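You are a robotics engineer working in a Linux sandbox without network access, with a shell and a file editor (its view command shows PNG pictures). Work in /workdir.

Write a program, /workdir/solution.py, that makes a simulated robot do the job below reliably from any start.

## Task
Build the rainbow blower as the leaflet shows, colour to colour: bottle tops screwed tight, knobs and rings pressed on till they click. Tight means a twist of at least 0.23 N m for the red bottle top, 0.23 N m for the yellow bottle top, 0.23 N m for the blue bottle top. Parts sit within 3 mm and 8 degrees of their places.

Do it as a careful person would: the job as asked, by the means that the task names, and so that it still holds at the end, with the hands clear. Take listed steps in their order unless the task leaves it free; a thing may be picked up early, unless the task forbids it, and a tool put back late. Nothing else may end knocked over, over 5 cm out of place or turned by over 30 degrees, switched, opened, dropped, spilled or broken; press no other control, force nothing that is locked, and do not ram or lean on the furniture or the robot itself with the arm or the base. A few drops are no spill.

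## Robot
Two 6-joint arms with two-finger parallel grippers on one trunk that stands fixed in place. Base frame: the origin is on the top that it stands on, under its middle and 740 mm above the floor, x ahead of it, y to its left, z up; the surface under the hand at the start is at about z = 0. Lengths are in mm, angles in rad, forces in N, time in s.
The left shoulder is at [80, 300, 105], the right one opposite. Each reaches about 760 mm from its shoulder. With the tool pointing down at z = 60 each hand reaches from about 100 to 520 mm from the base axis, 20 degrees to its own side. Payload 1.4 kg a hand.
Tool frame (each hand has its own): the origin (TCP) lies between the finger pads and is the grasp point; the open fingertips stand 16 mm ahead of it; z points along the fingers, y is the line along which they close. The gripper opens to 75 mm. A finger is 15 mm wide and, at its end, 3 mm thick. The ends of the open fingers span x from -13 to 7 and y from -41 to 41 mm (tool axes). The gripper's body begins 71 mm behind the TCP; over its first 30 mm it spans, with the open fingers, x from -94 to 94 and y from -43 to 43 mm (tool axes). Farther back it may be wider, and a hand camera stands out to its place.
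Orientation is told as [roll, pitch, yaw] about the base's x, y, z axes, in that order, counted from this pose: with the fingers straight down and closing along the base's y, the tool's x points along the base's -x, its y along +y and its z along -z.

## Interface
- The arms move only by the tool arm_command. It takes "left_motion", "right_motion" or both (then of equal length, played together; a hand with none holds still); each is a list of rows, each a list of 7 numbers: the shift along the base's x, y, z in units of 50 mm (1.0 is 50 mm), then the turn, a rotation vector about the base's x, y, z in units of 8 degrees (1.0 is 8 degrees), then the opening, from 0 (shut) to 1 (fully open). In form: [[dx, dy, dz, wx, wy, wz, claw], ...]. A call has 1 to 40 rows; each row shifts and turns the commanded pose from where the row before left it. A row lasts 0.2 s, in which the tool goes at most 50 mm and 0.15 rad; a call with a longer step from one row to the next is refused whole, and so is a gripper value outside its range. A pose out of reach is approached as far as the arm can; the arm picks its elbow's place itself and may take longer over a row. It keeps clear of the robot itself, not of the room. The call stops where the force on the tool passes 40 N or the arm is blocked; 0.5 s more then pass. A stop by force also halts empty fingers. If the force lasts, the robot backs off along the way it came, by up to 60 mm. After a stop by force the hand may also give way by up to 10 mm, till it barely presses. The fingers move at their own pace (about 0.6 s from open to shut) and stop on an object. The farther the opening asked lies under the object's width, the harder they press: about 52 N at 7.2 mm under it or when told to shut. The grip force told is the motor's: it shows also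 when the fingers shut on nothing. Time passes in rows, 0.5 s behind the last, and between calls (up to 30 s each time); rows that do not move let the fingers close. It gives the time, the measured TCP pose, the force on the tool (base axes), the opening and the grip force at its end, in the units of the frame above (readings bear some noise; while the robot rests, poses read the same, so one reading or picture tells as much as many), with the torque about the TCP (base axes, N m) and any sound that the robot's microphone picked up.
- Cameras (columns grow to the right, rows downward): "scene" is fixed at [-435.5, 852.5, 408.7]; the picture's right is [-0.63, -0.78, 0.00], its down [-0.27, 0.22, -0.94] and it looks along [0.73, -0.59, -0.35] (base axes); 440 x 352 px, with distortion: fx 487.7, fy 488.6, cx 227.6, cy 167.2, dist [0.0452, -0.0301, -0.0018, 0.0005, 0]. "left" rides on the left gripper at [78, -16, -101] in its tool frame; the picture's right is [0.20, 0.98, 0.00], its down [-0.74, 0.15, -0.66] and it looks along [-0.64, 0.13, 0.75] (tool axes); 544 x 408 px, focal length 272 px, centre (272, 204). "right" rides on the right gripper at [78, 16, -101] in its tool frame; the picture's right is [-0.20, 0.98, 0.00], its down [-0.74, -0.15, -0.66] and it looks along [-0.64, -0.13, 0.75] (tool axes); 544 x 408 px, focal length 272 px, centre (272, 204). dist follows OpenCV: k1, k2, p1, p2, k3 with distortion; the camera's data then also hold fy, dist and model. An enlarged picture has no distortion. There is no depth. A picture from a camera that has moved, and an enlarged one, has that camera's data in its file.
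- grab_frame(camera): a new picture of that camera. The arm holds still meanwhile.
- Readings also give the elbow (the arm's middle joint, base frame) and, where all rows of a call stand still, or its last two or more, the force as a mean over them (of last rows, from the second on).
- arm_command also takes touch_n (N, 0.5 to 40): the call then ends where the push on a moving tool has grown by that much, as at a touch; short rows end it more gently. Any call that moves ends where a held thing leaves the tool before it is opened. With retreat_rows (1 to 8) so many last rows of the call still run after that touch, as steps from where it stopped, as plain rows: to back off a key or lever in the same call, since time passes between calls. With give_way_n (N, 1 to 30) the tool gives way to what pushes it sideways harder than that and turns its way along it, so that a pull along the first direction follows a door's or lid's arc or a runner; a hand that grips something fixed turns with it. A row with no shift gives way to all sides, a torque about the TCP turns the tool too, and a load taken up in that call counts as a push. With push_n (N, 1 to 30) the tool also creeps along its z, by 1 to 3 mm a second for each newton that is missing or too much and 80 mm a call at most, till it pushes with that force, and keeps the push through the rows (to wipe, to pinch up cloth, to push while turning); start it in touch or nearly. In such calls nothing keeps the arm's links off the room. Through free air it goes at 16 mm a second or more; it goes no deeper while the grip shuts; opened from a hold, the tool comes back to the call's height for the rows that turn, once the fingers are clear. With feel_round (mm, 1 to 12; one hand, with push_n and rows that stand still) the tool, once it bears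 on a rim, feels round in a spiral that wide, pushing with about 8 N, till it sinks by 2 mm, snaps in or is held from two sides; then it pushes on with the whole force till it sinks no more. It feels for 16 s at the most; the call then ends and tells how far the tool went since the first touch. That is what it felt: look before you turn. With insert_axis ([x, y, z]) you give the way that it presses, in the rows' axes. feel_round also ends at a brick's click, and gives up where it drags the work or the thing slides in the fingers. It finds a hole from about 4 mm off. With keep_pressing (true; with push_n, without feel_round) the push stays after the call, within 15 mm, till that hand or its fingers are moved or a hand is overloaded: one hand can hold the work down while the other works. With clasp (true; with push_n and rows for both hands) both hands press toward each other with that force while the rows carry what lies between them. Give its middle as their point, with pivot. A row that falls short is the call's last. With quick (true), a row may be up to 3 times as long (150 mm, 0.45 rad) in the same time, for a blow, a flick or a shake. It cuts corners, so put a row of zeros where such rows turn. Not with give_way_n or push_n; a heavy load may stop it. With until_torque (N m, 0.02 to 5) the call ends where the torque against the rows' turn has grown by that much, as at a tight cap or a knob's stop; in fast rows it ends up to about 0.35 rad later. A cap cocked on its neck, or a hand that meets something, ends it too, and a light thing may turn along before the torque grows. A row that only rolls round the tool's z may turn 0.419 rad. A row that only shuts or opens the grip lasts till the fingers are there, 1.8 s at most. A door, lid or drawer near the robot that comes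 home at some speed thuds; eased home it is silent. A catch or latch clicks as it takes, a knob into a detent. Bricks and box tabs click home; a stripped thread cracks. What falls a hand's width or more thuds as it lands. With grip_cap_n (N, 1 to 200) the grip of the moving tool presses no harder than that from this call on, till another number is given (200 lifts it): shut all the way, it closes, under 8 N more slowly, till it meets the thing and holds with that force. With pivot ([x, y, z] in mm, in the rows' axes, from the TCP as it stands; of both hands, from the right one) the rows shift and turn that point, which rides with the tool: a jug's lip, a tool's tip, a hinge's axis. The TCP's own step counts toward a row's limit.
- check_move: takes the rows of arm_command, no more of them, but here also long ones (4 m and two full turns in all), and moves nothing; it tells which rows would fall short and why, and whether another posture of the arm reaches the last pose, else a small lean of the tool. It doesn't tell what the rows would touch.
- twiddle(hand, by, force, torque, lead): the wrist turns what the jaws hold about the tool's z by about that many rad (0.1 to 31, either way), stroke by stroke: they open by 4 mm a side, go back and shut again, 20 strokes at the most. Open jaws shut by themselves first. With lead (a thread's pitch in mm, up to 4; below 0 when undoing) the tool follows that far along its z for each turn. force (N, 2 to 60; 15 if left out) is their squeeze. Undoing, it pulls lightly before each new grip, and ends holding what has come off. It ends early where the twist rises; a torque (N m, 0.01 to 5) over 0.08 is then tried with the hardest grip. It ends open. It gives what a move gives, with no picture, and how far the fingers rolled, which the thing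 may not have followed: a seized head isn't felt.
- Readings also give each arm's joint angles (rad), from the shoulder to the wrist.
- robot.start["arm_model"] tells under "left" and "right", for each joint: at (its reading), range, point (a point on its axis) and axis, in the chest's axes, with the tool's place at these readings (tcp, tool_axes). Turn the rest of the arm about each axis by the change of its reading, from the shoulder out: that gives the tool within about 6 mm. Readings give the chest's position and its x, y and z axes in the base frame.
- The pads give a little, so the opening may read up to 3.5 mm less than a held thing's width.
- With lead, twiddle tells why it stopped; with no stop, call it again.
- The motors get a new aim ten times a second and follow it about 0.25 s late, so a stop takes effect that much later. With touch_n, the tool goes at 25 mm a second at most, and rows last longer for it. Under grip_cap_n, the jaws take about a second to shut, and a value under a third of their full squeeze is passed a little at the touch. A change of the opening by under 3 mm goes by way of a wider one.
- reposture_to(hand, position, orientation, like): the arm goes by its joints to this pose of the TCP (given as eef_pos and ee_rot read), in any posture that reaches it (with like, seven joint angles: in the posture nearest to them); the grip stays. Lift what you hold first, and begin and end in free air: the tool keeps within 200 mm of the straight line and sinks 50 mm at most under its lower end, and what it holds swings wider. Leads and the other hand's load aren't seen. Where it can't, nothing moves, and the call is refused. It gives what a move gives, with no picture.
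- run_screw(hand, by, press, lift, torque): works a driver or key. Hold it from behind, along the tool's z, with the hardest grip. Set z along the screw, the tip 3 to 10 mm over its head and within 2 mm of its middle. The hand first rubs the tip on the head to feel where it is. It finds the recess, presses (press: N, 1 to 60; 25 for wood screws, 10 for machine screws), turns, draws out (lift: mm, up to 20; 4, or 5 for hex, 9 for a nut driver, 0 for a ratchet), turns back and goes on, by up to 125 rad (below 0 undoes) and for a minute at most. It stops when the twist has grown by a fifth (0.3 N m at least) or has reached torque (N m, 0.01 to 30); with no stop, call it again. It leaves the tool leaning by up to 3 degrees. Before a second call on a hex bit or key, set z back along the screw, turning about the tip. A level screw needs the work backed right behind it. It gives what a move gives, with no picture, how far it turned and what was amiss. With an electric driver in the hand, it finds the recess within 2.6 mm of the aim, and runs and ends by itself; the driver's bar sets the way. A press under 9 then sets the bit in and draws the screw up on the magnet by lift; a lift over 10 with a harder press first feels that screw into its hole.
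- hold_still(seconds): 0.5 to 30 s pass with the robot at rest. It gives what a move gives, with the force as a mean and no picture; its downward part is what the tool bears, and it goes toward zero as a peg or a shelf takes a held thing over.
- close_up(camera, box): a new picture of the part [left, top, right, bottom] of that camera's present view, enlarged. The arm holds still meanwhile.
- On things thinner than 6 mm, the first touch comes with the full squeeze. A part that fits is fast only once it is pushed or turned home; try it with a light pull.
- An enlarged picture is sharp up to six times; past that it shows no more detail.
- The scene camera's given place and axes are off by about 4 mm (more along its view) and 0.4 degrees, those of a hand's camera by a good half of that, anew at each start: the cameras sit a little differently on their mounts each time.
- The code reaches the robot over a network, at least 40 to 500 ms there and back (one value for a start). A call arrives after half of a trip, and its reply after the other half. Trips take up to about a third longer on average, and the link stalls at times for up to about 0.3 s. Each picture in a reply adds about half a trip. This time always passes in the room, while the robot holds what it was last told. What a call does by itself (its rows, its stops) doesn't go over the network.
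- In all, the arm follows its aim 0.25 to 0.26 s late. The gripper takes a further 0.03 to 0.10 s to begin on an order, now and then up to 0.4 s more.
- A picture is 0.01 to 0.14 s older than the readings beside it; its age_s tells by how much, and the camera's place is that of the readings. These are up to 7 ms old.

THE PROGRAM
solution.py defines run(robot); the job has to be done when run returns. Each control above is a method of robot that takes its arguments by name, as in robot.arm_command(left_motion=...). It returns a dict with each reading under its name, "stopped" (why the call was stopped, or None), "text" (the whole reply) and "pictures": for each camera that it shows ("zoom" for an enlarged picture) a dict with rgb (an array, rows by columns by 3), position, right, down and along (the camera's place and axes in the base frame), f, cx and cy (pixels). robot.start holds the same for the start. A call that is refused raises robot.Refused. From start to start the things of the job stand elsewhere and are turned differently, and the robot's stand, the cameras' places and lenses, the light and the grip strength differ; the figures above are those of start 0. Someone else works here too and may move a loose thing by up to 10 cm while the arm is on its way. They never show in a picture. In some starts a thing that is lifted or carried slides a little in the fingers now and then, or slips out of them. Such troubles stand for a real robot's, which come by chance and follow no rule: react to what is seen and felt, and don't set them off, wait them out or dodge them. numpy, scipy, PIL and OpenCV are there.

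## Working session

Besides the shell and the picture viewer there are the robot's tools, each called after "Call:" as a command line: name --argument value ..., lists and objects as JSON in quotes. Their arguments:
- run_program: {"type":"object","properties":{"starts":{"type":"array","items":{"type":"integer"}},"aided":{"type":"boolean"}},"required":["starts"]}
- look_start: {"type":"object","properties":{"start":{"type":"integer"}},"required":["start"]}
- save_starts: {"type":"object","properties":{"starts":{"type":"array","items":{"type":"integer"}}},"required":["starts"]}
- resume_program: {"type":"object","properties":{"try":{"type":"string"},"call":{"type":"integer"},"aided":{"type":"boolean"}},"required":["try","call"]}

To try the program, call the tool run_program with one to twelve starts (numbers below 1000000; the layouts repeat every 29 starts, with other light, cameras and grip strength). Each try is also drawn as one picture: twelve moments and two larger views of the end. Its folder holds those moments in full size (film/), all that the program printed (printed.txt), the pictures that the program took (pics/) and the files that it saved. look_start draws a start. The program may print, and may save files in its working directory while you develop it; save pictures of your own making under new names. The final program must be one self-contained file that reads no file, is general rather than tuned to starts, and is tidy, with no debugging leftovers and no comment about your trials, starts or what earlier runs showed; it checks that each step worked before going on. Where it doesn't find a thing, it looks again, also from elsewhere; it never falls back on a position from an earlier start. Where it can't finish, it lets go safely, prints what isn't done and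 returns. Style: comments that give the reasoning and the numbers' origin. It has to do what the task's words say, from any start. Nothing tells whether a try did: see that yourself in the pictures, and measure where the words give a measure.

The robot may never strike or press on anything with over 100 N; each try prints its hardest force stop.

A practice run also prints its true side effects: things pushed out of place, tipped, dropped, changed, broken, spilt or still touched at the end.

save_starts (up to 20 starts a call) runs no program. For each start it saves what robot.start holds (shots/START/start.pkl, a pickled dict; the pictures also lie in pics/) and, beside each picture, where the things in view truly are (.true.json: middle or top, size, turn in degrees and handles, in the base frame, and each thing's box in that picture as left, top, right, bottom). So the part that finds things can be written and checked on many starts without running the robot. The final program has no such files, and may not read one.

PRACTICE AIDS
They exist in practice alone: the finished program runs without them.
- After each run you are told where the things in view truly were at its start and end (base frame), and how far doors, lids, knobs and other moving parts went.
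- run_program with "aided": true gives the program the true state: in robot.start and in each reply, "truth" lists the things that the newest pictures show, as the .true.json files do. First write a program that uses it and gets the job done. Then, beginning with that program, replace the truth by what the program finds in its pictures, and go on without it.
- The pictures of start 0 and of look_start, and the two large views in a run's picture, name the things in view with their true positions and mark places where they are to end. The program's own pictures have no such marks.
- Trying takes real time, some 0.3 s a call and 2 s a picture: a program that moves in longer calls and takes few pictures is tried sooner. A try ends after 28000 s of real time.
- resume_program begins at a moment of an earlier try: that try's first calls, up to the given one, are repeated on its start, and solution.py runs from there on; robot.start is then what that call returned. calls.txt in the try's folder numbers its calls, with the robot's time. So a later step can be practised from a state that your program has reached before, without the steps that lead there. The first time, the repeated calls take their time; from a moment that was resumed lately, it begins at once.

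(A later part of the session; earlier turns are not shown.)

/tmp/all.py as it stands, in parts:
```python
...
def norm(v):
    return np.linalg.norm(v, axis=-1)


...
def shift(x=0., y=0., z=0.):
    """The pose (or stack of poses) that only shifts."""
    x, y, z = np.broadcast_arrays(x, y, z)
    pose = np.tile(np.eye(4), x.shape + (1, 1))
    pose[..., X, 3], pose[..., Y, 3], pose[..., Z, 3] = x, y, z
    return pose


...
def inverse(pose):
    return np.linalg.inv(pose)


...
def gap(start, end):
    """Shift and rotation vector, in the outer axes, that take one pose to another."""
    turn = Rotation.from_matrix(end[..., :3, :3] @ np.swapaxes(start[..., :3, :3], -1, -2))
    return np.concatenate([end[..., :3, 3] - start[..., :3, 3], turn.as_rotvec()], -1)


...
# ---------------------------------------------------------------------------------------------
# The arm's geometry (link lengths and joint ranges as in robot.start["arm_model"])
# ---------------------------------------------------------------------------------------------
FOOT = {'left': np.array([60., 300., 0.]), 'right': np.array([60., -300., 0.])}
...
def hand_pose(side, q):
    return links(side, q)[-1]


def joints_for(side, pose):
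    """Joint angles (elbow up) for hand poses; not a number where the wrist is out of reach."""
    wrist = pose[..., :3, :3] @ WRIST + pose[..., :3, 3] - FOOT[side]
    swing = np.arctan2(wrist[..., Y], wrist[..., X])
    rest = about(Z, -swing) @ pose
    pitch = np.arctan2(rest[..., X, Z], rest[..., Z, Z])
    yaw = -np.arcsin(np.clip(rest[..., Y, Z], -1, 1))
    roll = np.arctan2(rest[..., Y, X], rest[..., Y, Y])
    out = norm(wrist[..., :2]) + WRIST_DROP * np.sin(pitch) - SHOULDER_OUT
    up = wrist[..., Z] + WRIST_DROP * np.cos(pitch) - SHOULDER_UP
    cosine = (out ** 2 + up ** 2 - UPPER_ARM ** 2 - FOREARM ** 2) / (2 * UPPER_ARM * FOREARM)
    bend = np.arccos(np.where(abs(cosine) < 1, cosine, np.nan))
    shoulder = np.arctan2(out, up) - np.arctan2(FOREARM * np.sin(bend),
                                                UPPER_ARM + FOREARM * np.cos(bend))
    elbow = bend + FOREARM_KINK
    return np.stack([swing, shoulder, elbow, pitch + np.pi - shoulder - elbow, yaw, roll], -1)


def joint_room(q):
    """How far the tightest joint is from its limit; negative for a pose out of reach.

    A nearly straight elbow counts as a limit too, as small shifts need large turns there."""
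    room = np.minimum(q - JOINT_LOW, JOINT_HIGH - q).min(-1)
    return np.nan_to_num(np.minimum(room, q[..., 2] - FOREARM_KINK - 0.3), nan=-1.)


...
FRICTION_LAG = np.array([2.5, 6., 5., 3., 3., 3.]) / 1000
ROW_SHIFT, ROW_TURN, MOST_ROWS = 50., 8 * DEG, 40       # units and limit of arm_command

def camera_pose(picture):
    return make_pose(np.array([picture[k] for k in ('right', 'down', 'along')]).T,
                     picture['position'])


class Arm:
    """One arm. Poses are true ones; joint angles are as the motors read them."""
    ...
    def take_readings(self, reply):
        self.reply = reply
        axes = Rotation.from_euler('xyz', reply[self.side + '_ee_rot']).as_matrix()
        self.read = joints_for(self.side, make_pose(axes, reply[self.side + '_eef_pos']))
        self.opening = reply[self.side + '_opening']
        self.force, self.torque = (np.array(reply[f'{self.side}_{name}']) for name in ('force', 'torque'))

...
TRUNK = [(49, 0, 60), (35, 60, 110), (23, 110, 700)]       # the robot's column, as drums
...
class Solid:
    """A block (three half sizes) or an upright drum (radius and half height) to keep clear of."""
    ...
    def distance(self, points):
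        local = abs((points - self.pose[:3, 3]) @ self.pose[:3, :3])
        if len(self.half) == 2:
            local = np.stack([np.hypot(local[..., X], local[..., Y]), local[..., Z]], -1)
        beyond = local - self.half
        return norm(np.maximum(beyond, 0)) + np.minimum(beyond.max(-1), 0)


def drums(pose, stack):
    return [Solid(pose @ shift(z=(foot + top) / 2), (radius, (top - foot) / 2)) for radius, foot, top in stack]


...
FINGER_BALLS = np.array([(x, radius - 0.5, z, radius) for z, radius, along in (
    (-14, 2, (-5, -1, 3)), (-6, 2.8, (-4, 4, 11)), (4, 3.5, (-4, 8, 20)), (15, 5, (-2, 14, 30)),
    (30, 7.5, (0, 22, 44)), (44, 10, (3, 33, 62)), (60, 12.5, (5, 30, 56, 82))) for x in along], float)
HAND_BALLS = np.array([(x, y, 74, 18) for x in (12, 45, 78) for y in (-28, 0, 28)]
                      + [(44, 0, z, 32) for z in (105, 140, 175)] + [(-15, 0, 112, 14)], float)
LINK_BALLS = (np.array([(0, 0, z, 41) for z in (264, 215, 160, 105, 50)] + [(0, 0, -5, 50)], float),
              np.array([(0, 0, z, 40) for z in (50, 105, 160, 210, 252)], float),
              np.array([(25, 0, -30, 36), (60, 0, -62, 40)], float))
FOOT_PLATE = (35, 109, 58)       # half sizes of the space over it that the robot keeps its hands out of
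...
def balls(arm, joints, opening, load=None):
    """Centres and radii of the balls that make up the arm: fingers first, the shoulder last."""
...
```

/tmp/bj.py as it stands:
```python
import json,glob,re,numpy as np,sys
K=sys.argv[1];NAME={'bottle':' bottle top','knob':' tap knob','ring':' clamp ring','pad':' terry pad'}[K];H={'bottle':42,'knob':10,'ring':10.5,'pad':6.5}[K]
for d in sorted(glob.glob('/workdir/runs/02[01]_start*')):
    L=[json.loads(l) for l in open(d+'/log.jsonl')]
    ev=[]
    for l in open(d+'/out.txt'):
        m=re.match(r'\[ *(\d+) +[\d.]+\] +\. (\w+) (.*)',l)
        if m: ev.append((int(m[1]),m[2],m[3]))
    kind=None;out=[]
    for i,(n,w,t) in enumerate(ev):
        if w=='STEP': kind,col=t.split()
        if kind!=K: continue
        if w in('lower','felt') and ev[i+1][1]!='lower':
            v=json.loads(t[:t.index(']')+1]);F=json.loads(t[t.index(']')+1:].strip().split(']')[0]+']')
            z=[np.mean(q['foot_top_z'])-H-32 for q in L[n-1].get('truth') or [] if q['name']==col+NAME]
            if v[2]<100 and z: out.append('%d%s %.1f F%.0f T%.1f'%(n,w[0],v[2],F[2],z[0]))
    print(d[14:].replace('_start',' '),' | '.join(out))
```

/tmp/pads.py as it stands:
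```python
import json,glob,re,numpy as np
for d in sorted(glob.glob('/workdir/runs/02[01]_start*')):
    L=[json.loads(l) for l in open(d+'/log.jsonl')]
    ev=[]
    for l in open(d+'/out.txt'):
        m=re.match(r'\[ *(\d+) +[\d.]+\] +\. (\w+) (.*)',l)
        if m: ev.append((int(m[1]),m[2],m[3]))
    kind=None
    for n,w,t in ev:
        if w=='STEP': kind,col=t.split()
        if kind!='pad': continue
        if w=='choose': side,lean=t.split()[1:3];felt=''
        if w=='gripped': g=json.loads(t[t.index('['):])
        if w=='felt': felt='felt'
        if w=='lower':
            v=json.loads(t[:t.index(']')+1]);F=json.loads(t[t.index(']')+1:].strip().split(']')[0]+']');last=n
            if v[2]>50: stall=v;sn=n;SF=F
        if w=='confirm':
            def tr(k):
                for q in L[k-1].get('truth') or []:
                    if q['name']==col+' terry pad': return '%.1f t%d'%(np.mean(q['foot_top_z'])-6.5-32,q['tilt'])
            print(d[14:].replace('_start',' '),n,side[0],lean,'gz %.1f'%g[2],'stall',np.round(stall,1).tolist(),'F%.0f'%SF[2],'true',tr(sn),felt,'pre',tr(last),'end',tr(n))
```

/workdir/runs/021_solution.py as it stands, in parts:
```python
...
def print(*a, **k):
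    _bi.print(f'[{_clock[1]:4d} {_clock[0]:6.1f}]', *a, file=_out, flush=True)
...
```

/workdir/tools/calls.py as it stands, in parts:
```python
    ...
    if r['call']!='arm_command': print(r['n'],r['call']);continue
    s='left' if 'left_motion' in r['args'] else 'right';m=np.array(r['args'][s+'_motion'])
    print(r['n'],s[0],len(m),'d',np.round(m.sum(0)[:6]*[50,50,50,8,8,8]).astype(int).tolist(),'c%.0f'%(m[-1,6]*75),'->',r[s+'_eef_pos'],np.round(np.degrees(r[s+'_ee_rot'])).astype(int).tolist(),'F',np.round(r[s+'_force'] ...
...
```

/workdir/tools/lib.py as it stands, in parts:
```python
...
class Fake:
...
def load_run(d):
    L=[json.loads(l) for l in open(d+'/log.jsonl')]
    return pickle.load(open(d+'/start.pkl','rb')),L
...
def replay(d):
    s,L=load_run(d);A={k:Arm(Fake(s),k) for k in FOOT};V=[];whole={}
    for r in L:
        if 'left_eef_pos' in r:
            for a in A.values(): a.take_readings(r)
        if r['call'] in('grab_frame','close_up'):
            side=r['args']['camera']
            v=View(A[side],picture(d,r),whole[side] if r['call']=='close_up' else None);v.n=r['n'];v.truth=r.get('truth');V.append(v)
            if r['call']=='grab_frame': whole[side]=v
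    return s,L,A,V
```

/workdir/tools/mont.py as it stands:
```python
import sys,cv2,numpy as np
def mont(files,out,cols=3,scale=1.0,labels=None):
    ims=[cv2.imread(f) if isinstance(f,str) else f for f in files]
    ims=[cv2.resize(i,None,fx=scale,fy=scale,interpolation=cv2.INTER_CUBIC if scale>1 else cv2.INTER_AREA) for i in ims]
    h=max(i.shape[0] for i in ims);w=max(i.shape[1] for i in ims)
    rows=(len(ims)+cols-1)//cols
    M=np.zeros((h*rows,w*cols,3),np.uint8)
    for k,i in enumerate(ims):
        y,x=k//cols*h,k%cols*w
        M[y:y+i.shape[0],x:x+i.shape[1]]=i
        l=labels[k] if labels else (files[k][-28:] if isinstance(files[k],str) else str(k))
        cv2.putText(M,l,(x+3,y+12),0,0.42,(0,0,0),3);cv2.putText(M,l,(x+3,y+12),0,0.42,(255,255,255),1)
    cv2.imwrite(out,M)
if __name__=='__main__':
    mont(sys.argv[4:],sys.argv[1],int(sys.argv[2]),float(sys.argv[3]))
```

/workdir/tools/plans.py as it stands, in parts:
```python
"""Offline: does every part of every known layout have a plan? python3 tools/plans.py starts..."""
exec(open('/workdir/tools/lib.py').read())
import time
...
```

```bash
cd /workdir && cat > /tmp/oor.py <<'E'
exec(open('/workdir/tools/lib.py').read())
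for d in sorted(glob.glob('/workdir/runs/0[12]*_start*')):
    try: s,L=load_run(d)
    except Exception: continue
    if 'arm_model' not in s: continue
    for r in L:
        for k in r:
            if 'out of reach' in k or 'short' in k:
                side=k.split()[0];a=Arm(Fake(s),side);a.take_readings(r)
                c,rad=balls(a,a.read[None],a.opening);c=c[0]
                n=2*len(FINGER_BALLS);cam=n+len(HAND_BALLS)
                up=slice(-len(LINK_BALLS[0]),None)
                du=(norm(c[:,None]-c[None,up])-rad[up]).min(-1)-rad
                df=np.min([Solid(shift(*f),FOOT_PLATE).distance(c) for f in FOOT.values()],axis=0)-rad
                dt=np.min([q.distance(c) for q in drums(np.eye(4),TRUNK)],axis=0)-rad
                f=lambda v:'%3.0f/%3.0f/%3.0f'%(v[:n].min(),v[n:cam].min(),v[cam:cam+2].min())
                print(d[14:].replace('_start',' '),r['n'],side[0],'up',f(du),'ft',f(df),'tr',f(dt),'jr %.2f'%joint_room(a.read),a.read.round(2),str(r[k])[:110])
E
timeout 500 python3 /tmp/oor.py
```

```text
013 12 199 r up  71/ 71/ -1 ft  67/119/ 99 tr 130/117/231 jr 0.44 [ 1.05 -0.74  2.32  1.1   0.15  0.31] row 1 (row 1: the arm would meet the robot's body; short by 1.0 mm and 0.052 rad)
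013 12 200 r up  71/ 71/ -1 ft  67/119/100 tr 130/117/231 jr 0.44 [ 1.05 -0.74  2.32  1.1   0.16  0.31] row 1 (row 1: the arm would meet the robot's body; short by 2.0 mm and 0.087 rad)
013 12 201 r up  71/ 71/ -1 ft  67/119/100 tr 130/117/231 jr 0.44 [ 1.05 -0.74  2.32  1.1   0.16  0.31] row 1 (row 1: the arm would meet the robot's body; short by 4.0 mm and 0.087 rad)
013 12 202 r up  71/ 71/ -1 ft  67/119/ 99 tr 129/117/231 jr 0.44 [ 1.05 -0.74  2.32  1.1   0.16  0.31] row 1 (row 1: the arm would meet the robot's body; short by 5.0 mm and 0.087 rad)
013 12 203 r up  71/ 71/ -1 ft  67/119/ 99 tr 129/117/231 jr 0.44 [ 1.05 -0.74  2.32  1.1   0.16  0.31] row 1 (row 1: the arm would meet the robot's body; short by 7.0 mm and 0.105 rad)
013 12 204 r up  71/ 71/ -1 ft  67/119/ 99 tr 129/117/231 jr 0.44 [ 1.05 -0.74  2.32  1.1   0.16  0.31] row 1 (row 1: the arm would meet the robot's body; short by 8.0 mm and 0.105 rad)
016 10 2886 r up   9/  6/ -3 ft  10/ 34/ 22 tr 146/162/268 jr 0.32 [ 0.46 -0.96  2.74  0.92  0.57  1.04] row 1 (row 1: the arm would meet the robot's body; short by 10.0 mm and 0.0 rad)
016 10 2887 r up  10/  6/ -2 ft  10/ 34/ 23 tr 146/162/268 jr 0.31 [ 0.45 -0.95  2.74  0.92  0.57  1.04] row 1 (row 1: the arm would meet the robot's body; short by 7.0 mm and 0.0 rad)
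016 10 2888 r up   9/  6/ -2 ft  10/ 34/ 22 tr 146/162/268 jr 0.31 [ 0.46 -0.96  2.74  0.91  0.57  1.04] row 1 (row 1: the arm would meet the robot's body; short by 8.0 mm and 0.0 rad)
016 10 2889 r up   9/  6/ -2 ft  10/ 34/ 23 tr 146/162/268 jr 0.31 [ 0.45 -0.95  2.74  0.91  0.57  1.04] row 1 (row 1: the arm would meet the robot's body; short by 8.0 mm and 0.017 rad)
016 10 2890 r up   9/  6/ -2 ft  10/ 34/ 23 tr 146/162/268 jr 0.31 [ 0.45 -0.95  2.74  0.91  0.57  1.04] row 1 (row 1: the arm would meet the robot's body; short by 5.0 mm and 0.017 rad)
016 10 2902 r up  12/  9/  1 ft  10/ 34/ 24 tr 145/161/267 jr 0.31 [ 0.46 -0.93  2.75  0.89  0.57  1.03] row 1 (row 1: the arm would meet the robot's body; short by 6.0 mm and 0.017 rad)
016 10 2903 r up  12/  9/  1 ft  10/ 34/ 24 tr 145/161/267 jr 0.31 [ 0.46 -0.93  2.75  0.89  0.57  1.03] row 1 (row 1: the arm would meet the robot's body; short by 3.0 mm and 0.017 rad)
016 10 2904 r up  12/  9/  1 ft  10/ 34/ 24 tr 145/161/267 jr 0.31 [ 0.46 -0.93  2.75  0.89  0.57  1.03] row 1 (row 1: the arm would meet the robot's body; short by 5.0 mm and 0.0 rad)
016 10 2905 r up  12/  9/  1 ft  10/ 34/ 24 tr 145/161/267 jr 0.31 [ 0.46 -0.93  2.75  0.89  0.57  1.04] row 1 (row 1: the arm would meet the robot's body; short by 5.0 mm and 0.0 rad)
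020 0 372 l up 275/190/209 ft 255/193/169 tr 229/192/168 jr 0.61 [-0.89 -0.01  2.44 -0.42  0.3   0.15] row 1 (row 1: the arm can't take that pose from this posture; short by 0.0 mm and 0.07 rad)
020 12 202 r up 326/234/259 ft   9/ 74/109 tr 112/102/ 75 jr 1.04 [1.46 0.43 1.6  0.43 0.38 0.48] row 2 (row 2: the arm would meet the robot's body; short by 8.0 mm and 0.0 rad)
020 12 203 r up 326/234/259 ft   9/ 74/109 tr 112/102/ 75 jr 1.04 [1.46 0.42 1.6  0.43 0.38 0.48] row 1 (row 1: the arm would meet the robot's body; short by 9.0 mm and 0.0 rad)
020 12 204 r up 326/234/259 ft   9/ 74/109 tr 112/102/ 75 jr 1.04 [1.46 0.42 1.6  0.43 0.38 0.48] row 1 (row 1: the arm would meet the robot's body; short by 10.0 mm and 0.0 rad)
020 12 205 r up 326/234/259 ft   9/ 74/109 tr 112/102/ 75 jr 1.04 [1.46 0.42 1.6  0.43 0.38 0.48] row 1 (row 1: the arm would meet the robot's body; short by 9.0 mm and 0.0 rad)
020 12 208 r up 179/150/ 74 ft 246/288/246 tr 324/324/288 jr 0.05 [0.26 0.04 1.45 1.49 0.09 0.13] row 16 (row 16: joint 4 at its end (1 is at the shoulder); short by 28.0 mm and 0.105 rad)
020 15 124 r up 199/154/ 91 ft 100/129/152 tr 214/205/135 jr -0.26 [ 1.26  1.08  0.28  1.49  0.02 -0.05] row 1 (row 1: joint 4 at its end (1 is at the shoulder); short by 30.0 mm and 0.105 rad)
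020 15 255 l up  -0/ 16/ 21 ft  33/ 87/108 tr 219/229/192 jr 0.24 [-0.26 -0.52  2.42  1.29 -0.04  0.4 ] row 8 (row 8: the arm would meet the robot's body; short by 5.0 mm and 0.017 rad)
020 15 258 l up  -3/ 13/ 19 ft  30/ 84/106 tr 218/228/192 jr 0.25 [-0.26 -0.52  2.43  1.29 -0.04  0.4 ] row 1 (row 1: the arm would meet the robot's body; short by 8.0 mm and 0.0 rad)
020 15 259 l up  -3/ 12/ 19 ft  30/ 84/106 tr 218/228/192 jr 0.25 [-0.26 -0.52  2.43  1.29 -0.04  0.4 ] row 1 (row 1: the arm would meet the robot's body; short by 10.0 mm and 0.017 rad)
020 15 260 l up  -3/ 12/ 19 ft  30/ 84/106 tr 218/228/192 jr 0.25 [-0.26 -0.52  2.43  1.29 -0.04  0.4 ] row 1 (row 1: the arm would meet the robot's body; short by 9.0 mm and 0.017 rad)
020 15 261 l up  -3/ 12/ 19 ft  30/ 84/106 tr 218/228/192 jr 0.25 [-0.26 -0.52  2.43  1.29 -0.04  0.4 ] row 1 (row 1: the arm would meet the robot's body; short by 10.0 mm and 0.017 rad)
020 15 262 l up  -3/ 12/ 19 ft  30/ 84/106 tr 218/228/192 jr 0.25 [-0.26 -0.52  2.43  1.29 -0.04  0.4 ] row 1 (row 1: the arm would meet the robot's body; short by 5.0 mm and 0.017 rad)
020 15 263 l up  -3/ 12/ 19 ft  30/ 84/106 tr 218/227/192 jr 0.25 [-0.26 -0.52  2.43  1.29 -0.04  0.41] row 1 (row 1: the arm would meet the robot's body; short by 5.0 mm and 0.017 rad)
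020 15 264 l up  -3/ 12/ 19 ft  30/ 84/106 tr 218/227/192 jr 0.25 [-0.26 -0.52  2.43  1.29 -0.04  0.41] row 1 (row 1: the arm would meet the robot's body; short by 4.0 mm and 0.017 rad)
020 15 269 l up   0/ 10/ 14 ft  34/ 76/ 94 tr 219/226/190 jr 0.30 [-0.25 -0.51  2.47  1.23 -0.03  0.4 ] row 12 (row 12: the arm would meet the robot's body; short by 10.0 mm and 0.017 rad)
020 15 270 l up   0/ 10/ 14 ft  34/ 76/ 94 tr 219/226/190 jr 0.30 [-0.25 -0.51  2.47  1.23 -0.03  0.4 ] row 1 (row 1: the arm would meet the robot's body; short by 8.0 mm and 0.017 rad)
020 15 271 l up   0/  9/ 14 ft  34/ 76/ 93 tr 219/226/190 jr 0.30 [-0.25 -0.51  2.47  1.23 -0.03  0.4 ] row 1 (row 1: the arm would meet the robot's body; short by 8.0 mm and 0.017 rad)
020 15 272 l up   0/  9/ 14 ft  34/ 76/ 93 tr 219/226/190 jr 0.30 [-0.25 -0.51  2.47  1.23 -0.03  0.4 ] row 1 (row 1: the arm would meet the robot's body; short by 9.0 mm and 0.017 rad)
020 15 273 l up   0/  9/ 14 ft  34/ 76/ 93 tr 219/226/190 jr 0.30 [-0.25 -0.51  2.47  1.23 -0.03  0.4 ] row 1 (row 1: the arm would meet the robot's body; short by 9.0 mm and 0.035 rad)
020 15 274 l up   0/  9/ 14 ft  34/ 76/ 93 tr 219/225/190 jr 0.31 [-0.26 -0.51  2.47  1.23 -0.03  0.4 ] row 1 (row 1: the arm would meet the robot's body; short by 10.0 mm and 0.035 rad)
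020 15 275 l up   0/  9/ 14 ft  34/ 76/ 93 tr 219/226/190 jr 0.31 [-0.25 -0.51  2.47  1.23 -0.03  0.4 ] row 1 (row 1: the arm would meet the robot's body; short by 9.0 mm and 0.035 rad)
020 19 460 l up 181/177/252 ft 246/257/369 tr 221/229/363 jr 0.04 [-0.86  0.58  1.09  1.49 -0.27 -1.98] row 1 (row 1: joint 4 at its end (1 is at the shoulder); short by 0.0 mm and 0.07 rad)
020 19 487 l up 255/205/195 ft 257/275/241 tr 271/250/176 jr 0.50 [-0.87  0.44  1.33  1.04  0.12  0.5 ] row 1 (row 1: the arm can't take that pose from this posture; short by 0.0 mm and 0.07 rad)
020 6 498 l up 185/178/246 ft 270/292/349 tr 246/259/381 jr 0.06 [-0.69  0.54  1.17  1.48 -0.48 -1.85] row 1 (row 1: the arm can't take that pose from this posture; short by 0.0 mm and 0.052 rad)
020 8 212 l up   1/ 10/ 23 ft  37/ 74/ 90 tr 260/268/199 jr 0.31 [ 0.09 -0.47  2.47  1.23  0.01  0.5 ] row 1 (row 1: the arm would meet the robot's body; short by 6.0 mm and 0.0 rad)
020 8 213 l up   1/  9/ 23 ft  37/ 74/ 90 tr 260/268/199 jr 0.31 [ 0.09 -0.47  2.47  1.23  0.01  0.5 ] row 1 (row 1: the arm would meet the robot's body; short by 10.0 mm and 0.0 rad)
020 8 214 l up   0/  9/ 23 ft  37/ 74/ 90 tr 260/268/199 jr 0.31 [ 0.09 -0.47  2.47  1.23  0.01  0.5 ] row 1 (row 1: the arm would meet the robot's body; short by 9.0 mm and 0.0 rad)
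020 8 215 l up   0/  9/ 23 ft  37/ 74/ 90 tr 260/268/199 jr 0.31 [ 0.09 -0.47  2.47  1.23  0.01  0.5 ] row 1 (row 1: the arm would meet the robot's body; short by 9.0 mm and 0.0 rad)
020 8 216 l up   0/  9/ 23 ft  37/ 74/ 89 tr 260/268/199 jr 0.31 [ 0.09 -0.47  2.47  1.23  0.01  0.5 ] row 1 (row 1: the arm would meet the robot's body; short by 6.0 mm and 0.035 rad)
020 8 217 l up   0/  9/ 23 ft  37/ 74/ 89 tr 260/268/199 jr 0.31 [ 0.09 -0.47  2.47  1.23  0.01  0.5 ] row 1 (row 1: the arm would meet the robot's body; short by 5.0 mm and 0.035 rad)
020 8 218 l up   0/  9/ 23 ft  37/ 74/ 89 tr 260/268/199 jr 0.31 [ 0.09 -0.47  2.47  1.23  0.01  0.5 ] row 1 (row 1: the arm would meet the robot's body; short by 5.0 mm and 0.035 rad)
020 8 222 l up   3/ 10/ 37 ft  48/ 79/100 tr 212/215/323 jr 0.28 [-0.38 -0.53  2.45  1.25  0.   -0.86] row 7 (row 7: the arm would meet the robot's body; short by 11.0 mm and 0.017 rad)
020 8 223 l up   3/ 10/ 37 ft  48/ 78/100 tr 212/215/323 jr 0.28 [-0.38 -0.53  2.45  1.25  0.   -0.86] row 1 (row 1: the arm would meet the robot's body; short by 11.0 mm and 0.017 rad)
020 8 224 l up   3/ 10/ 37 ft  47/ 78/100 tr 212/215/323 jr 0.28 [-0.38 -0.53  2.45  1.25  0.   -0.86] row 1 (row 1: the arm would meet the robot's body; short by 11.0 mm and 0.017 rad)
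020 8 225 l up   3/ 10/ 37 ft  47/ 78/100 tr 212/215/323 jr 0.28 [-0.38 -0.53  2.45  1.25  0.   -0.86] row 1 (row 1: the arm would meet the robot's body; short by 10.0 mm and 0.017 rad)
020 8 226 l up   3/ 10/ 37 ft  47/ 78/100 tr 212/215/323 jr 0.28 [-0.38 -0.53  2.45  1.25  0.   -0.86] row 1 (row 1: the arm would meet the robot's body; short by 19.0 mm and 0.105 rad)
020 8 227 l up   3/ 10/ 37 ft  47/ 78/100 tr 212/215/323 jr 0.28 [-0.38 -0.53  2.45  1.25  0.   -0.86] row 1 (row 1: the arm would meet the robot's body; short by 17.0 mm and 0.105 rad)
020 8 228 l up   3/ 10/ 37 ft  47/ 78/100 tr 212/215/323 jr 0.28 [-0.38 -0.53  2.45  1.25  0.   -0.86] row 1 (row 1: the arm would meet the robot's body; short by 18.0 mm and 0.105 rad)
020 8 237 l up   2/ 12/ 31 ft  43/ 81/104 tr 216/218/320 jr 0.25 [-0.36 -0.5   2.43  1.28 -0.   -0.8 ] row 10 (row 10: the arm would meet the robot's body; short by 7.0 mm and 0.07 rad)
021 4 710 l up  -1/ 18/ 76 ft  41/ 65/ 54 tr 225/186/117 jr 0.12 [-0.85 -0.41  2.46  1.36  0.61  1.94] row 1 (row 1: the arm would meet the robot's body; short by 8.0 mm and 0.017 rad)
021 4 711 l up  -1/ 18/ 76 ft  41/ 65/ 54 tr 225/186/117 jr 0.12 [-0.85 -0.41  2.46  1.36  0.61  1.94] row 1 (row 1: the arm would meet the robot's body; short by 8.0 mm and 0.0 rad)
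021 4 712 l up  -1/ 17/ 76 ft  41/ 65/ 54 tr 225/186/117 jr 0.11 [-0.85 -0.41  2.46  1.36  0.61  1.95] row 1 (row 1: the arm would meet the robot's body; short by 9.0 mm and 0.0 rad)
021 4 713 l up  -1/ 17/ 76 ft  41/ 65/ 54 tr 225/186/117 jr 0.11 [-0.85 -0.41  2.46  1.36  0.61  1.95] row 1 (row 1: the arm would meet the robot's body; short by 9.0 mm and 0.0 rad)
021 4 714 l up  -2/ 17/ 76 ft  41/ 64/ 54 tr 225/186/117 jr 0.11 [-0.85 -0.41  2.46  1.36  0.61  1.95] row 1 (row 1: the arm would meet the robot's body; short by 5.0 mm and 0.035 rad)
021 4 715 l up  -1/ 18/ 76 ft  41/ 65/ 54 tr 225/186/117 jr 0.11 [-0.85 -0.41  2.45  1.36  0.61  1.95] row 1 (row 1: the arm would meet the robot's body; short by 5.0 mm and 0.017 rad)
021 4 716 l up  -1/ 17/ 76 ft  41/ 65/ 54 tr 225/186/117 jr 0.11 [-0.85 -0.41  2.46  1.36  0.61  1.95] row 1 (row 1: the arm would meet the robot's body; short by 4.0 mm and 0.017 rad)
021 4 718 l up  59/ 99/137 ft 107/174/180 tr 240/225/147 jr 0.01 [-0.48 -0.26  1.96  1.53  0.13  1.16] row 7 (row 7: joint 4 at its end (1 is at the shoulder); short by 17.0 mm and 0.105 rad)
021 6 164 l up 123/ 68/ 33 ft 138/105/ 39 tr 247/237/207 jr 0.27 [-0.45 -0.72  2.79  0.17  0.03  0.05] row 2 (row 2: the arm would meet the robot's body; short by 0.0 mm and 0.0 rad)
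021 6 166 l up 111/ 60/ 13 ft 130/104/ 28 tr 242/233/204 jr 0.34 [-0.45 -0.75  2.71  0.35  0.02  0.05] row 1 (row 1: the arm would meet the robot's body; short by 4.0 mm and 0.122 rad)
021 6 169 l up 111/ 60/ 13 ft 130/104/ 28 tr 242/233/204 jr 0.34 [-0.45 -0.75  2.71  0.35  0.02  0.05] row 1 (row 1: the arm would meet the robot's body; short by 10.0 mm and 0.052 rad)
021 6 170 l up 110/ 60/ 13 ft 130/104/ 28 tr 242/233/204 jr 0.34 [-0.45 -0.75  2.71  0.35  0.02  0.05] row 1 (row 1: the arm would meet the robot's body; short by 10.0 mm and 0.035 rad)
021 6 171 l up 110/ 60/ 12 ft 130/104/ 28 tr 242/234/204 jr 0.34 [-0.45 -0.75  2.71  0.35  0.02  0.05] row 1 (row 1: the arm would meet the robot's body; short by 5.0 mm and 0.035 rad)
021 6 172 l up 110/ 60/ 12 ft 130/105/ 28 tr 242/234/204 jr 0.34 [-0.45 -0.75  2.71  0.36  0.02  0.05] row 1 (row 1: the arm would meet the robot's body; short by 12.0 mm and 0.035 rad)
021 6 173 l up 110/ 60/ 12 ft 130/105/ 28 tr 242/234/204 jr 0.34 [-0.45 -0.75  2.71  0.36  0.02  0.05] row 1 (row 1: the arm would meet the robot's body; short by 8.0 mm and 0.035 rad)
021 6 174 l up 110/ 60/ 12 ft 130/105/ 28 tr 242/234/205 jr 0.34 [-0.45 -0.75  2.71  0.36  0.02  0.05] row 1 (row 1: the arm would meet the robot's body; short by 5.0 mm and 0.017 rad)
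021 6 175 l up 110/ 60/ 12 ft 130/105/ 28 tr 242/234/205 jr 0.34 [-0.45 -0.75  2.71  0.36  0.02  0.05] row 1 (row 1: the arm would meet the robot's body; short by 7.0 mm and 0.035 rad)
021 6 176 l up 110/ 60/ 12 ft 130/105/ 28 tr 242/234/205 jr 0.34 [-0.45 -0.75  2.71  0.36  0.02  0.05] row 1 (row 1: the arm would meet the robot's body; short by 11.0 mm and 0.052 rad)
021 6 177 l up 110/ 60/ 12 ft 130/105/ 28 tr 242/234/205 jr 0.34 [-0.45 -0.75  2.71  0.36  0.02  0.05] row 1 (row 1: the arm would meet the robot's body; short by 11.0 mm and 0.052 rad)
021 6 178 l up 110/ 60/ 12 ft 130/105/ 28 tr 242/234/205 jr 0.35 [-0.45 -0.75  2.71  0.36  0.02  0.05] row 1 (row 1: the arm would meet the robot's body; short by 10.0 mm and 0.052 rad)
021 6 180 l up 110/ 60/ 12 ft 130/105/ 28 tr 242/234/205 jr 0.35 [-0.45 -0.75  2.71  0.36  0.02  0.05] row 1 (row 1: the arm would meet the robot's body; short by 15.0 mm and 0.0 rad)
021 9 272 l up 183/178/244 ft 258/281/339 tr 249/262/385 jr 0.06 [-0.65  0.49  1.25  1.47 -0.45 -1.83] row 1 (row 1: the arm can't take that pose from this posture; short by 0.0 mm and 0.052 rad)
```

```bash
cd /workdir && cat > /tmp/k.py <<'E'
exec(open('/workdir/tools/lib.py').read())
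s,L=load_run('/workdir/runs/021_start21')
for r in L[48:58]:
    if r['call']!='arm_command': print(r['call'],[k for k in r if k not in('truth',)],r['text'][:300].replace('\n',' | '))
for d in ['021_start21','021_start16','021_start9']:
  s,L=load_run('/workdir/runs/'+d);A={k:Arm(Fake(s),k) for k in FOOT};out=[]
  for i,r in enumerate(L):
    if r['call']=='arm_command':
        side='left' if 'left_motion' in r['args'] else 'right';A[side].take_readings(r)
    elif r['call']=='grab_frame':
        side=r['args']['camera'];a=A[side]
        cam=camera_pose(r['pics'][side]);h=cam@inverse(a.told_mount);g=gap(hand_pose(side,a.read),h)
        z=L[i+1] if i+1<len(L) else None
        dz=norm(gap(h,camera_pose(z['pics']['zoom'])@inverse(a.told_mount))[:3]) if z and z['call']=='close_up' else 0
        nxt=[q for q in L[i+1:i+4] if q['call']=='arm_command'][:1]
        out.append((norm(g[:3]),dz,side=='left',norm(hand_pose(side,a.read)[:2,3]-FOOT[side][:2])))
  o=np.array(out)
  for k in (0,1): print(d,k,np.percentile(o[o[:,2]==k,0],[10,50,90,97,100]),np.percentile(o[o[:,2]==k,1],[50,90,97,100]))
E
timeout 300 python3 /tmp/k.py
```

```text
grab_frame ['stopped', 'text', 'taken', 'pics', 'call', 'n', 'real', 'args'] taken
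grab_frame ['stopped', 'text', 'taken', 'pics', 'call', 'n', 'real', 'args'] taken
grab_frame ['stopped', 'text', 'taken', 'pics', 'call', 'n', 'real', 'args'] taken
grab_frame ['stopped', 'text', 'taken', 'pics', 'call', 'n', 'real', 'args'] taken
grab_frame ['stopped', 'text', 'taken', 'pics', 'call', 'n', 'real', 'args'] taken
021_start21 0 [0.38 0.81 1.21 1.57 2.78] [0.   0.1  0.14 5.24]
021_start21 1 [0.2  0.36 0.68 0.99 1.75] [0.01 0.1  0.11 0.44]
021_start16 0 [0.29 0.61 1.11 1.24 1.68] [0.01 0.12 0.15 0.16]
021_start16 1 [0.2  0.37 0.68 0.91 1.04] [0.   0.02 0.1  0.11]
021_start9 0 [0.31 0.64 1.23 1.32 1.38] [0.01 0.11 0.13 0.16]
021_start9 1 [0.19 0.33 0.52 0.71 0.85] [0.01 0.1  0.11 0.13]
```

```bash
cd /workdir && python3 /tmp/pads.py | cut -c1-150; for k in knob ring; do python3 /tmp/bj.py $k | cut -c1-260; done
```

```text
020 0 622 l 22 gz -0.1 stall [-0.7, 0.4, 80.4] F6 true 81.0 t0  pre 81.0 t0 end 81.0 t0
020 0 671 l 30 gz -0.2 stall [-0.4, 0.0, 80.9] F9 true 81.0 t0  pre 81.0 t0 end 81.0 t0
020 0 702 l 22 gz 0.4 stall [0.8, 0.6, 85.8] F5 true 86.0 t1 felt pre 81.0 t0 end 81.0 t0
020 1 580 r 22 gz 1.7 stall [1.1, -1.1, 82.0] F6 true 81.0 t0  pre 81.0 t0 end 81.0 t0
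020 1 606 r 15 gz 0.9 stall [-0.1, -0.1, 86.1] F5 true 86.0 t2 felt pre 81.5 t1 end 81.0 t0
020 1 631 r 15 gz 0.8 stall [-0.4, 0.6, 81.2] F8 true 82.0 t2  pre 82.0 t2 end 81.0 t0
020 11 694 l 38 gz -1.5 stall [0.6, 0.8, 86.9] F6 true 87.0 t2 felt pre 83.5 t5 end 81.0 t0
020 11 724 r 22 gz 0.7 stall [0.0, 0.2, 81.9] F6 true 82.5 t1  pre 82.5 t1 end 81.0 t0
020 11 748 r 15 gz -0.2 stall [-0.3, 0.7, 81.7] F5 true 83.0 t2  pre 83.0 t2 end 81.0 t0
020 12 582 r 15 gz -1.2 stall [0.2, 1.8, 81.9] F8 true 81.0 t0  pre 81.0 t0 end 81.0 t0
020 12 613 r 15 gz 0.3 stall [-0.3, 0.3, 85.5] F7 true 85.5 t1 felt pre 81.0 t0 end 81.0 t0
020 12 639 r 15 gz 1.1 stall [0.3, -0.8, 81.1] F7 true 81.5 t1  pre 81.5 t1 end 81.0 t0
020 13 626 r 30 gz 2.3 stall [-0.3, -0.4, 86.5] F6 true 85.5 t1 felt pre 81.0 t0 end 81.0 t0
020 13 654 r 22 gz 0.7 stall [-0.8, 0.5, 87.0] F4 true 86.5 t3 felt pre 81.5 t1 end 81.0 t0
020 13 678 r 15 gz -0.1 stall [0.7, 0.7, 81.0] F6 true 81.5 t1  pre 81.5 t1 end 81.0 t0
020 15 718 r 30 gz 0.6 stall [-0.7, 0.4, 86.3] F6 true 85.5 t1 felt pre 81.0 t0 end 81.0 t0
020 15 746 r 22 gz 0.5 stall [-1.0, 0.2, 83.6] F5 true 83.0 t3  pre 83.0 t3 end 81.0 t0
020 15 771 r 15 gz 1.0 stall [-1.5, -0.3, 83.5] F5 true 83.5 t2  pre 83.5 t2 end 81.0 t0
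020 19 623 r 22 gz 0.2 stall [-0.2, 0.2, 81.7] F7 true 81.5 t1  pre 81.5 t1 end 81.0 t0
020 19 653 r 15 gz -0.8 stall [-0.5, -0.0, 81.2] F5 true 81.5 t1  pre 81.5 t1 end 81.0 t0
020 19 678 r 15 gz -0.5 stall [-1.1, 0.4, 82.1] F6 true 82.0 t2  pre 82.0 t2 end 81.0 t0
021 10 632 r 15 gz 0.9 stall [-0.1, -0.3, 83.8] F7 true 85.0 t1  pre 85.0 t1 end 81.0 t0
021 10 658 r 15 gz -0.0 stall [-0.4, 0.8, 79.2] F7 true 81.0 t0  pre 81.0 t0 end 81.0 t0
021 10 682 r 15 gz -0.2 stall [-0.4, -0.1, 83.5] F5 true 85.0 t1  pre 85.0 t1 end 81.0 t0
021 14 651 r 15 gz 1.2 stall [-0.0, 0.1, 82.6] F5 true 83.5 t0  pre 83.5 t0 end 81.0 t0
021 14 678 r 15 gz -0.8 stall [-0.5, 0.2, 80.7] F7 true 82.5 t1  pre 82.5 t1 end 81.0 t0
021 14 702 r 15 gz 0.5 stall [0.2, 0.9, 81.7] F7 true 82.0 t1  pre 82.0 t1 end 81.0 t0
021 16 580 r 15 gz -0.7 stall [0.9, 0.1, 79.7] F6 true 81.0 t0  pre 81.0 t0 end 81.0 t0
021 16 605 r 15 gz 1.1 stall [-1.0, 0.4, 84.7] F6 true 86.0 t0 felt pre 82.0 t2 end 81.0 t0
021 16 639 r 15 gz -5.3 stall [0.4, 0.1, 81.9] F7 true 83.5 t6  pre 83.5 t6 end 83.5 t6
021 2 555 l 15 gz -0.6 stall [-0.1, -0.1, 82.2] F5 true 83.5 t1  pre 83.5 t1 end 81.0 t0
021 2 579 l 15 gz 0.7 stall [0.3, -0.3, 82.6] F7 true 83.5 t1  pre 83.5 t1 end 81.0 t0
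021 2 604 l 30 gz 0.5 stall [-0.5, 1.1, 86.0] F6 true 87.0 t2 felt pre 81.0 t0 end 81.0 t0
021 21 594 r 15 gz 0.6 stall [-1.0, 0.7, 83.9] F5 true 85.5 t1  pre 85.5 t1 end 81.0 t0
021 21 653 r 30 gz 0.9 stall [-0.5, 0.1, 84.0] F5 true 84.0 t0 felt pre 83.5 t2 end 81.0 t0
021 21 713 r 15 gz 0.1 stall [-1.6, 1.0, 83.1] F4 true 86.5 t1  pre 86.5 t1 end 84.5 t9
021 3 603 r 15 gz 0.7 stall [-1.4, -0.2, 80.6] F5 true 81.5 t1  pre 81.5 t1 end 81.0 t0
021 3 631 r 8 gz -0.1 stall [-1.6, 0.0, 80.3] F6 true 81.5 t0  pre 81.5 t0 end 81.0 t0
021 3 657 r 15 gz -0.7 stall [0.1, 0.1, 79.4] F7 true 81.5 t1  pre 81.5 t1 end 81.0 t0
021 4 596 r 8 gz 0.9 stall [-0.8, 0.3, 84.2] F6 true 85.5 t0 felt pre 82.0 t1 end 81.0 t0
021 4 623 l 30 gz 0.1 stall [0.9, 0.5, 82.7] F7 true 84.5 t0  pre 84.5 t0 end 81.0 t0
021 4 648 r 15 gz -0.3 stall [-0.3, 0.1, 81.3] F6 true 82.5 t1  pre 82.5 t1 end 81.0 t0
021 5 819 r 15 gz 0.8 stall [-0.1, -0.2, 81.5] F6 true 82.5 t1  pre 82.5 t1 end 81.0 t0
021 5 887 r 15 gz 0.3 stall [-0.6, 0.2, 84.6] F7 true 85.5 t0 felt pre 81.0 t0 end 81.0 t0
021 7 569 r 15 gz 0.1 stall [0.3, 0.1, 79.2] F6 true 81.0 t0  pre 81.0 t0 end 81.0 t0
021 7 594 r 15 gz -0.2 stall [0.4, 0.2, 79.4] F6 true 81.0 t0  pre 81.0 t0 end 81.0 t0
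021 7 622 r 30 gz -0.3 stall [0.4, 1.0, 79.8] F6 true 81.5 t1  pre 81.5 t1 end 81.0 t0
021 8 699 r 22 gz 0.6 stall [-0.0, 0.2, 81.5] F6 true 82.5 t1  pre 82.5 t1 end 81.0 t0
021 8 724 l 15 gz -0.1 stall [-0.5, -0.1, 82.1] F7 true 83.5 t1  pre 83.5 t1 end 81.0 t0
021 8 752 r 15 gz -0.4 stall [-1.8, 2.0, 85.2] F6 true 87.0 t0 felt pre 84.0 t7 end 84.0 t7
021 9 610 r 15 gz 1.8 stall [-0.5, 0.6, 81.0] F8 true 82.5 t0  pre 82.5 t0 end 81.0 t0
021 9 644 r 22 gz -0.8 stall [-0.1, 0.1, 79.8] F6 true 81.0 t0  pre 81.0 t0 end 81.0 t0
021 9 680 r 22 gz 1.0 stall [-0.1, -0.2, 83.7] F5 true 84.5 t1  pre 84.5 t1 end 81.0 t0
020 0 82l 13.1 F7 T12.0 | 83l 1.5 F-1 T0.5 | 108l 1.7 F6 T0.5 | 138l 1.4 F4 T0.5
020 1 73l 0.3 F3 T0.5 | 98l 1.0 F4 T0.5 | 126l 1.2 F0 T0.5
020 11 73l 14.1 F7 T13.5 | 74f 12.4 F9 T14.0 | 98l 1.2 F4 T0.5 | 130l 1.0 F2 T0.5 | 159l 0.5 F4 T0.5
020 12 73l 0.1 F4 T0.0 | 101l 1.0 F3 T0.0 | 127l 0.8 F3 T0.5
020 13 74l 1.4 F4 T0.5 | 100l 1.6 F5 T0.5 | 125l 1.6 F4 T0.5
020 15 120l 1.9 F2 T1.0 | 135l 0.1 F5 T0.0 | 163l 0.8 F3 T0.0 | 191l 0.6 F1 T0.5
020 19 73l 1.9 F2 T0.0 | 99l 0.5 F6 T0.0 | 128l 1.5 F4 T0.5
020 21 73l 1.2 F4 T0.0 | 110l -0.2 F11 T0.0
020 3 85l 1.5 F5 T0.5 | 134l -0.0 F18 T0.0
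020 4 74l 0.5 F2 T0.5 | 99l 0.6 F4 T0.5 | 130l 1.2 F5 T0.5
020 6 88l -3.0 F22 T0.0 | 119l 0.7 F4 T0.0 | 151l 1.2 F4 T0.5 | 178l 1.2 F2 T0.5
020 8 83l 12.8 F8 T12.0 | 84l 1.7 F-0 T0.5 | 108l 14.1 F6 T13.0 | 109l 1.1 F1 T0.5 | 134l 0.9 F2 T0.5
021 10 71l 0.4 F2 T0.5 | 109l 12.7 F6 T12.0 | 118l -3.8 F20 T1.0 | 133l 0.8 F4 T0.0 | 163l 13.9 F11 T14.0 | 164f 13.6 F9 T14.0 | 176l 0.7 F-1 T0.5
021 14 69l 15.5 F6 T14.0 | 70f 15.4 F12 T14.0 | 81l 1.9 F-2 T0.5 | 151l 1.9 F19 T0.5 | 180l 1.3 F5 T0.5 | 198l -4.3 F21 T0.0
021 16 68l 14.8 F8 T13.5 | 69f 14.6 F10 T13.5 | 78l 1.4 F-0 T0.0 | 104l 1.1 F2 T0.5 | 129l 1.7 F2 T0.5
021 2 70l 14.1 F8 T13.5 | 71f 14.0 F10 T14.0 | 81l 1.3 F-0 T0.5 | 110l 1.1 F4 T0.5 | 141l 1.1 F5 T0.5
021 21 81l 0.3 F6 T0.5 | 102l 0.3 F4 T-32.0 | 125l 14.8 F7 T13.5 | 126l 0.8 F-1 T0.5 | 160l 0.2 F4 T0.5
021 3 71l 14.4 F6 T12.5 | 72l 1.9 F1 T0.5 | 101l 14.4 F9 T13.5 | 102l 1.6 F-1 T0.5 | 130l 0.7 F5 T0.0
021 4 77l 12.7 F7 T12.5 | 78l 1.1 F0 T0.5 | 109l 1.2 F2 T0.0 | 139l 0.7 F5 T0.5
021 5 70l 1.0 F4 T0.5 | 97l 2.3 F0 T0.5 | 120l 12.4 F7 T12.0 | 121l 1.5 F-1 T0.5
020 0 729l -0.1 F4 T77.0 | 756l -0.4 F4 T76.5 | 788l -0.2 F4 T76.5
020 1 654l -0.7 F5 T76.5 | 683l -0.3 F4 T76.5 | 716l -0.4 F4 T77.0
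020 11 772l -0.5 F2 T77.0 | 799l -0.9 F3 T76.5 | 829l -0.3 F3 T77.0
020 12 675l 0.9 F5 T77.0 | 708l -0.1 F3 T76.5 | 739l 91.0 F9 T92.5 | 759l 1.5 F16 T81.0
020 13 703l -0.4 F3 T77.0 | 732l -0.7 F2 T76.5 | 768l -0.3 F4 T77.0
020 15 795l -0.3 F4 T76.5 | 824l -1.2 F5 T76.5 | 859l -0.8 F4 T76.5
020 19 700l -0.5 F4 T77.0 | 736l 1.1 F6 T76.5 | 770l 0.3 F4 T77.0
020 21 
020 3 
020 4 
020 6 
020 8 
021 10 706l -0.6 F3 T77.0 | 737l -0.2 F3 T77.0 | 766l 92.9 F0 T93.5 | 786l 0.4 F18 T80.0 | 801l -0.6 F2 T76.5
021 14 723l -0.2 F2 T77.0 | 760l 0.7 F2 T76.5 | 795l -0.3 F2 T76.5
021 16 
021 2 629l -0.0 F4 T76.5 | 656l -0.4 F3 T77.0 | 682l 0.5 F4 T77.0
021 21 
021 3 686l -0.3 F4 T76.5 | 715l -0.3 F4 T76.5 | 751l 1.2 F5 T76.5
021 4 669l -0.5 F2 T76.5 | 701l -0.1 F5 T77.0 | 735l 0.7 F5 T-32.0 | 762l -0.5 F5 T77.0
021 5 
021 6 
021 7 644l -0.4 F4 T77.0 | 677l -0.7 F5 T77.0 | 704l 0.8 F5 T77.0
021 8 
021 9 710l 91.8 F7 T93.0 | 711l 2.1 F-3 T77.0 | 740l -1.7 F22 T77.0 | 774l 0.1 F4 T77.0 | 812l 0.2 F6 T-32.0 | 842l 0.1 F3 T77.0Traceback (most recent call last):
  File "/tmp/bj.py", line 13, in <module>
    if w in('lower','felt') and ev[i+1][1]!='lower':
                                ~~^^^^^
IndexError: list index out of range
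```

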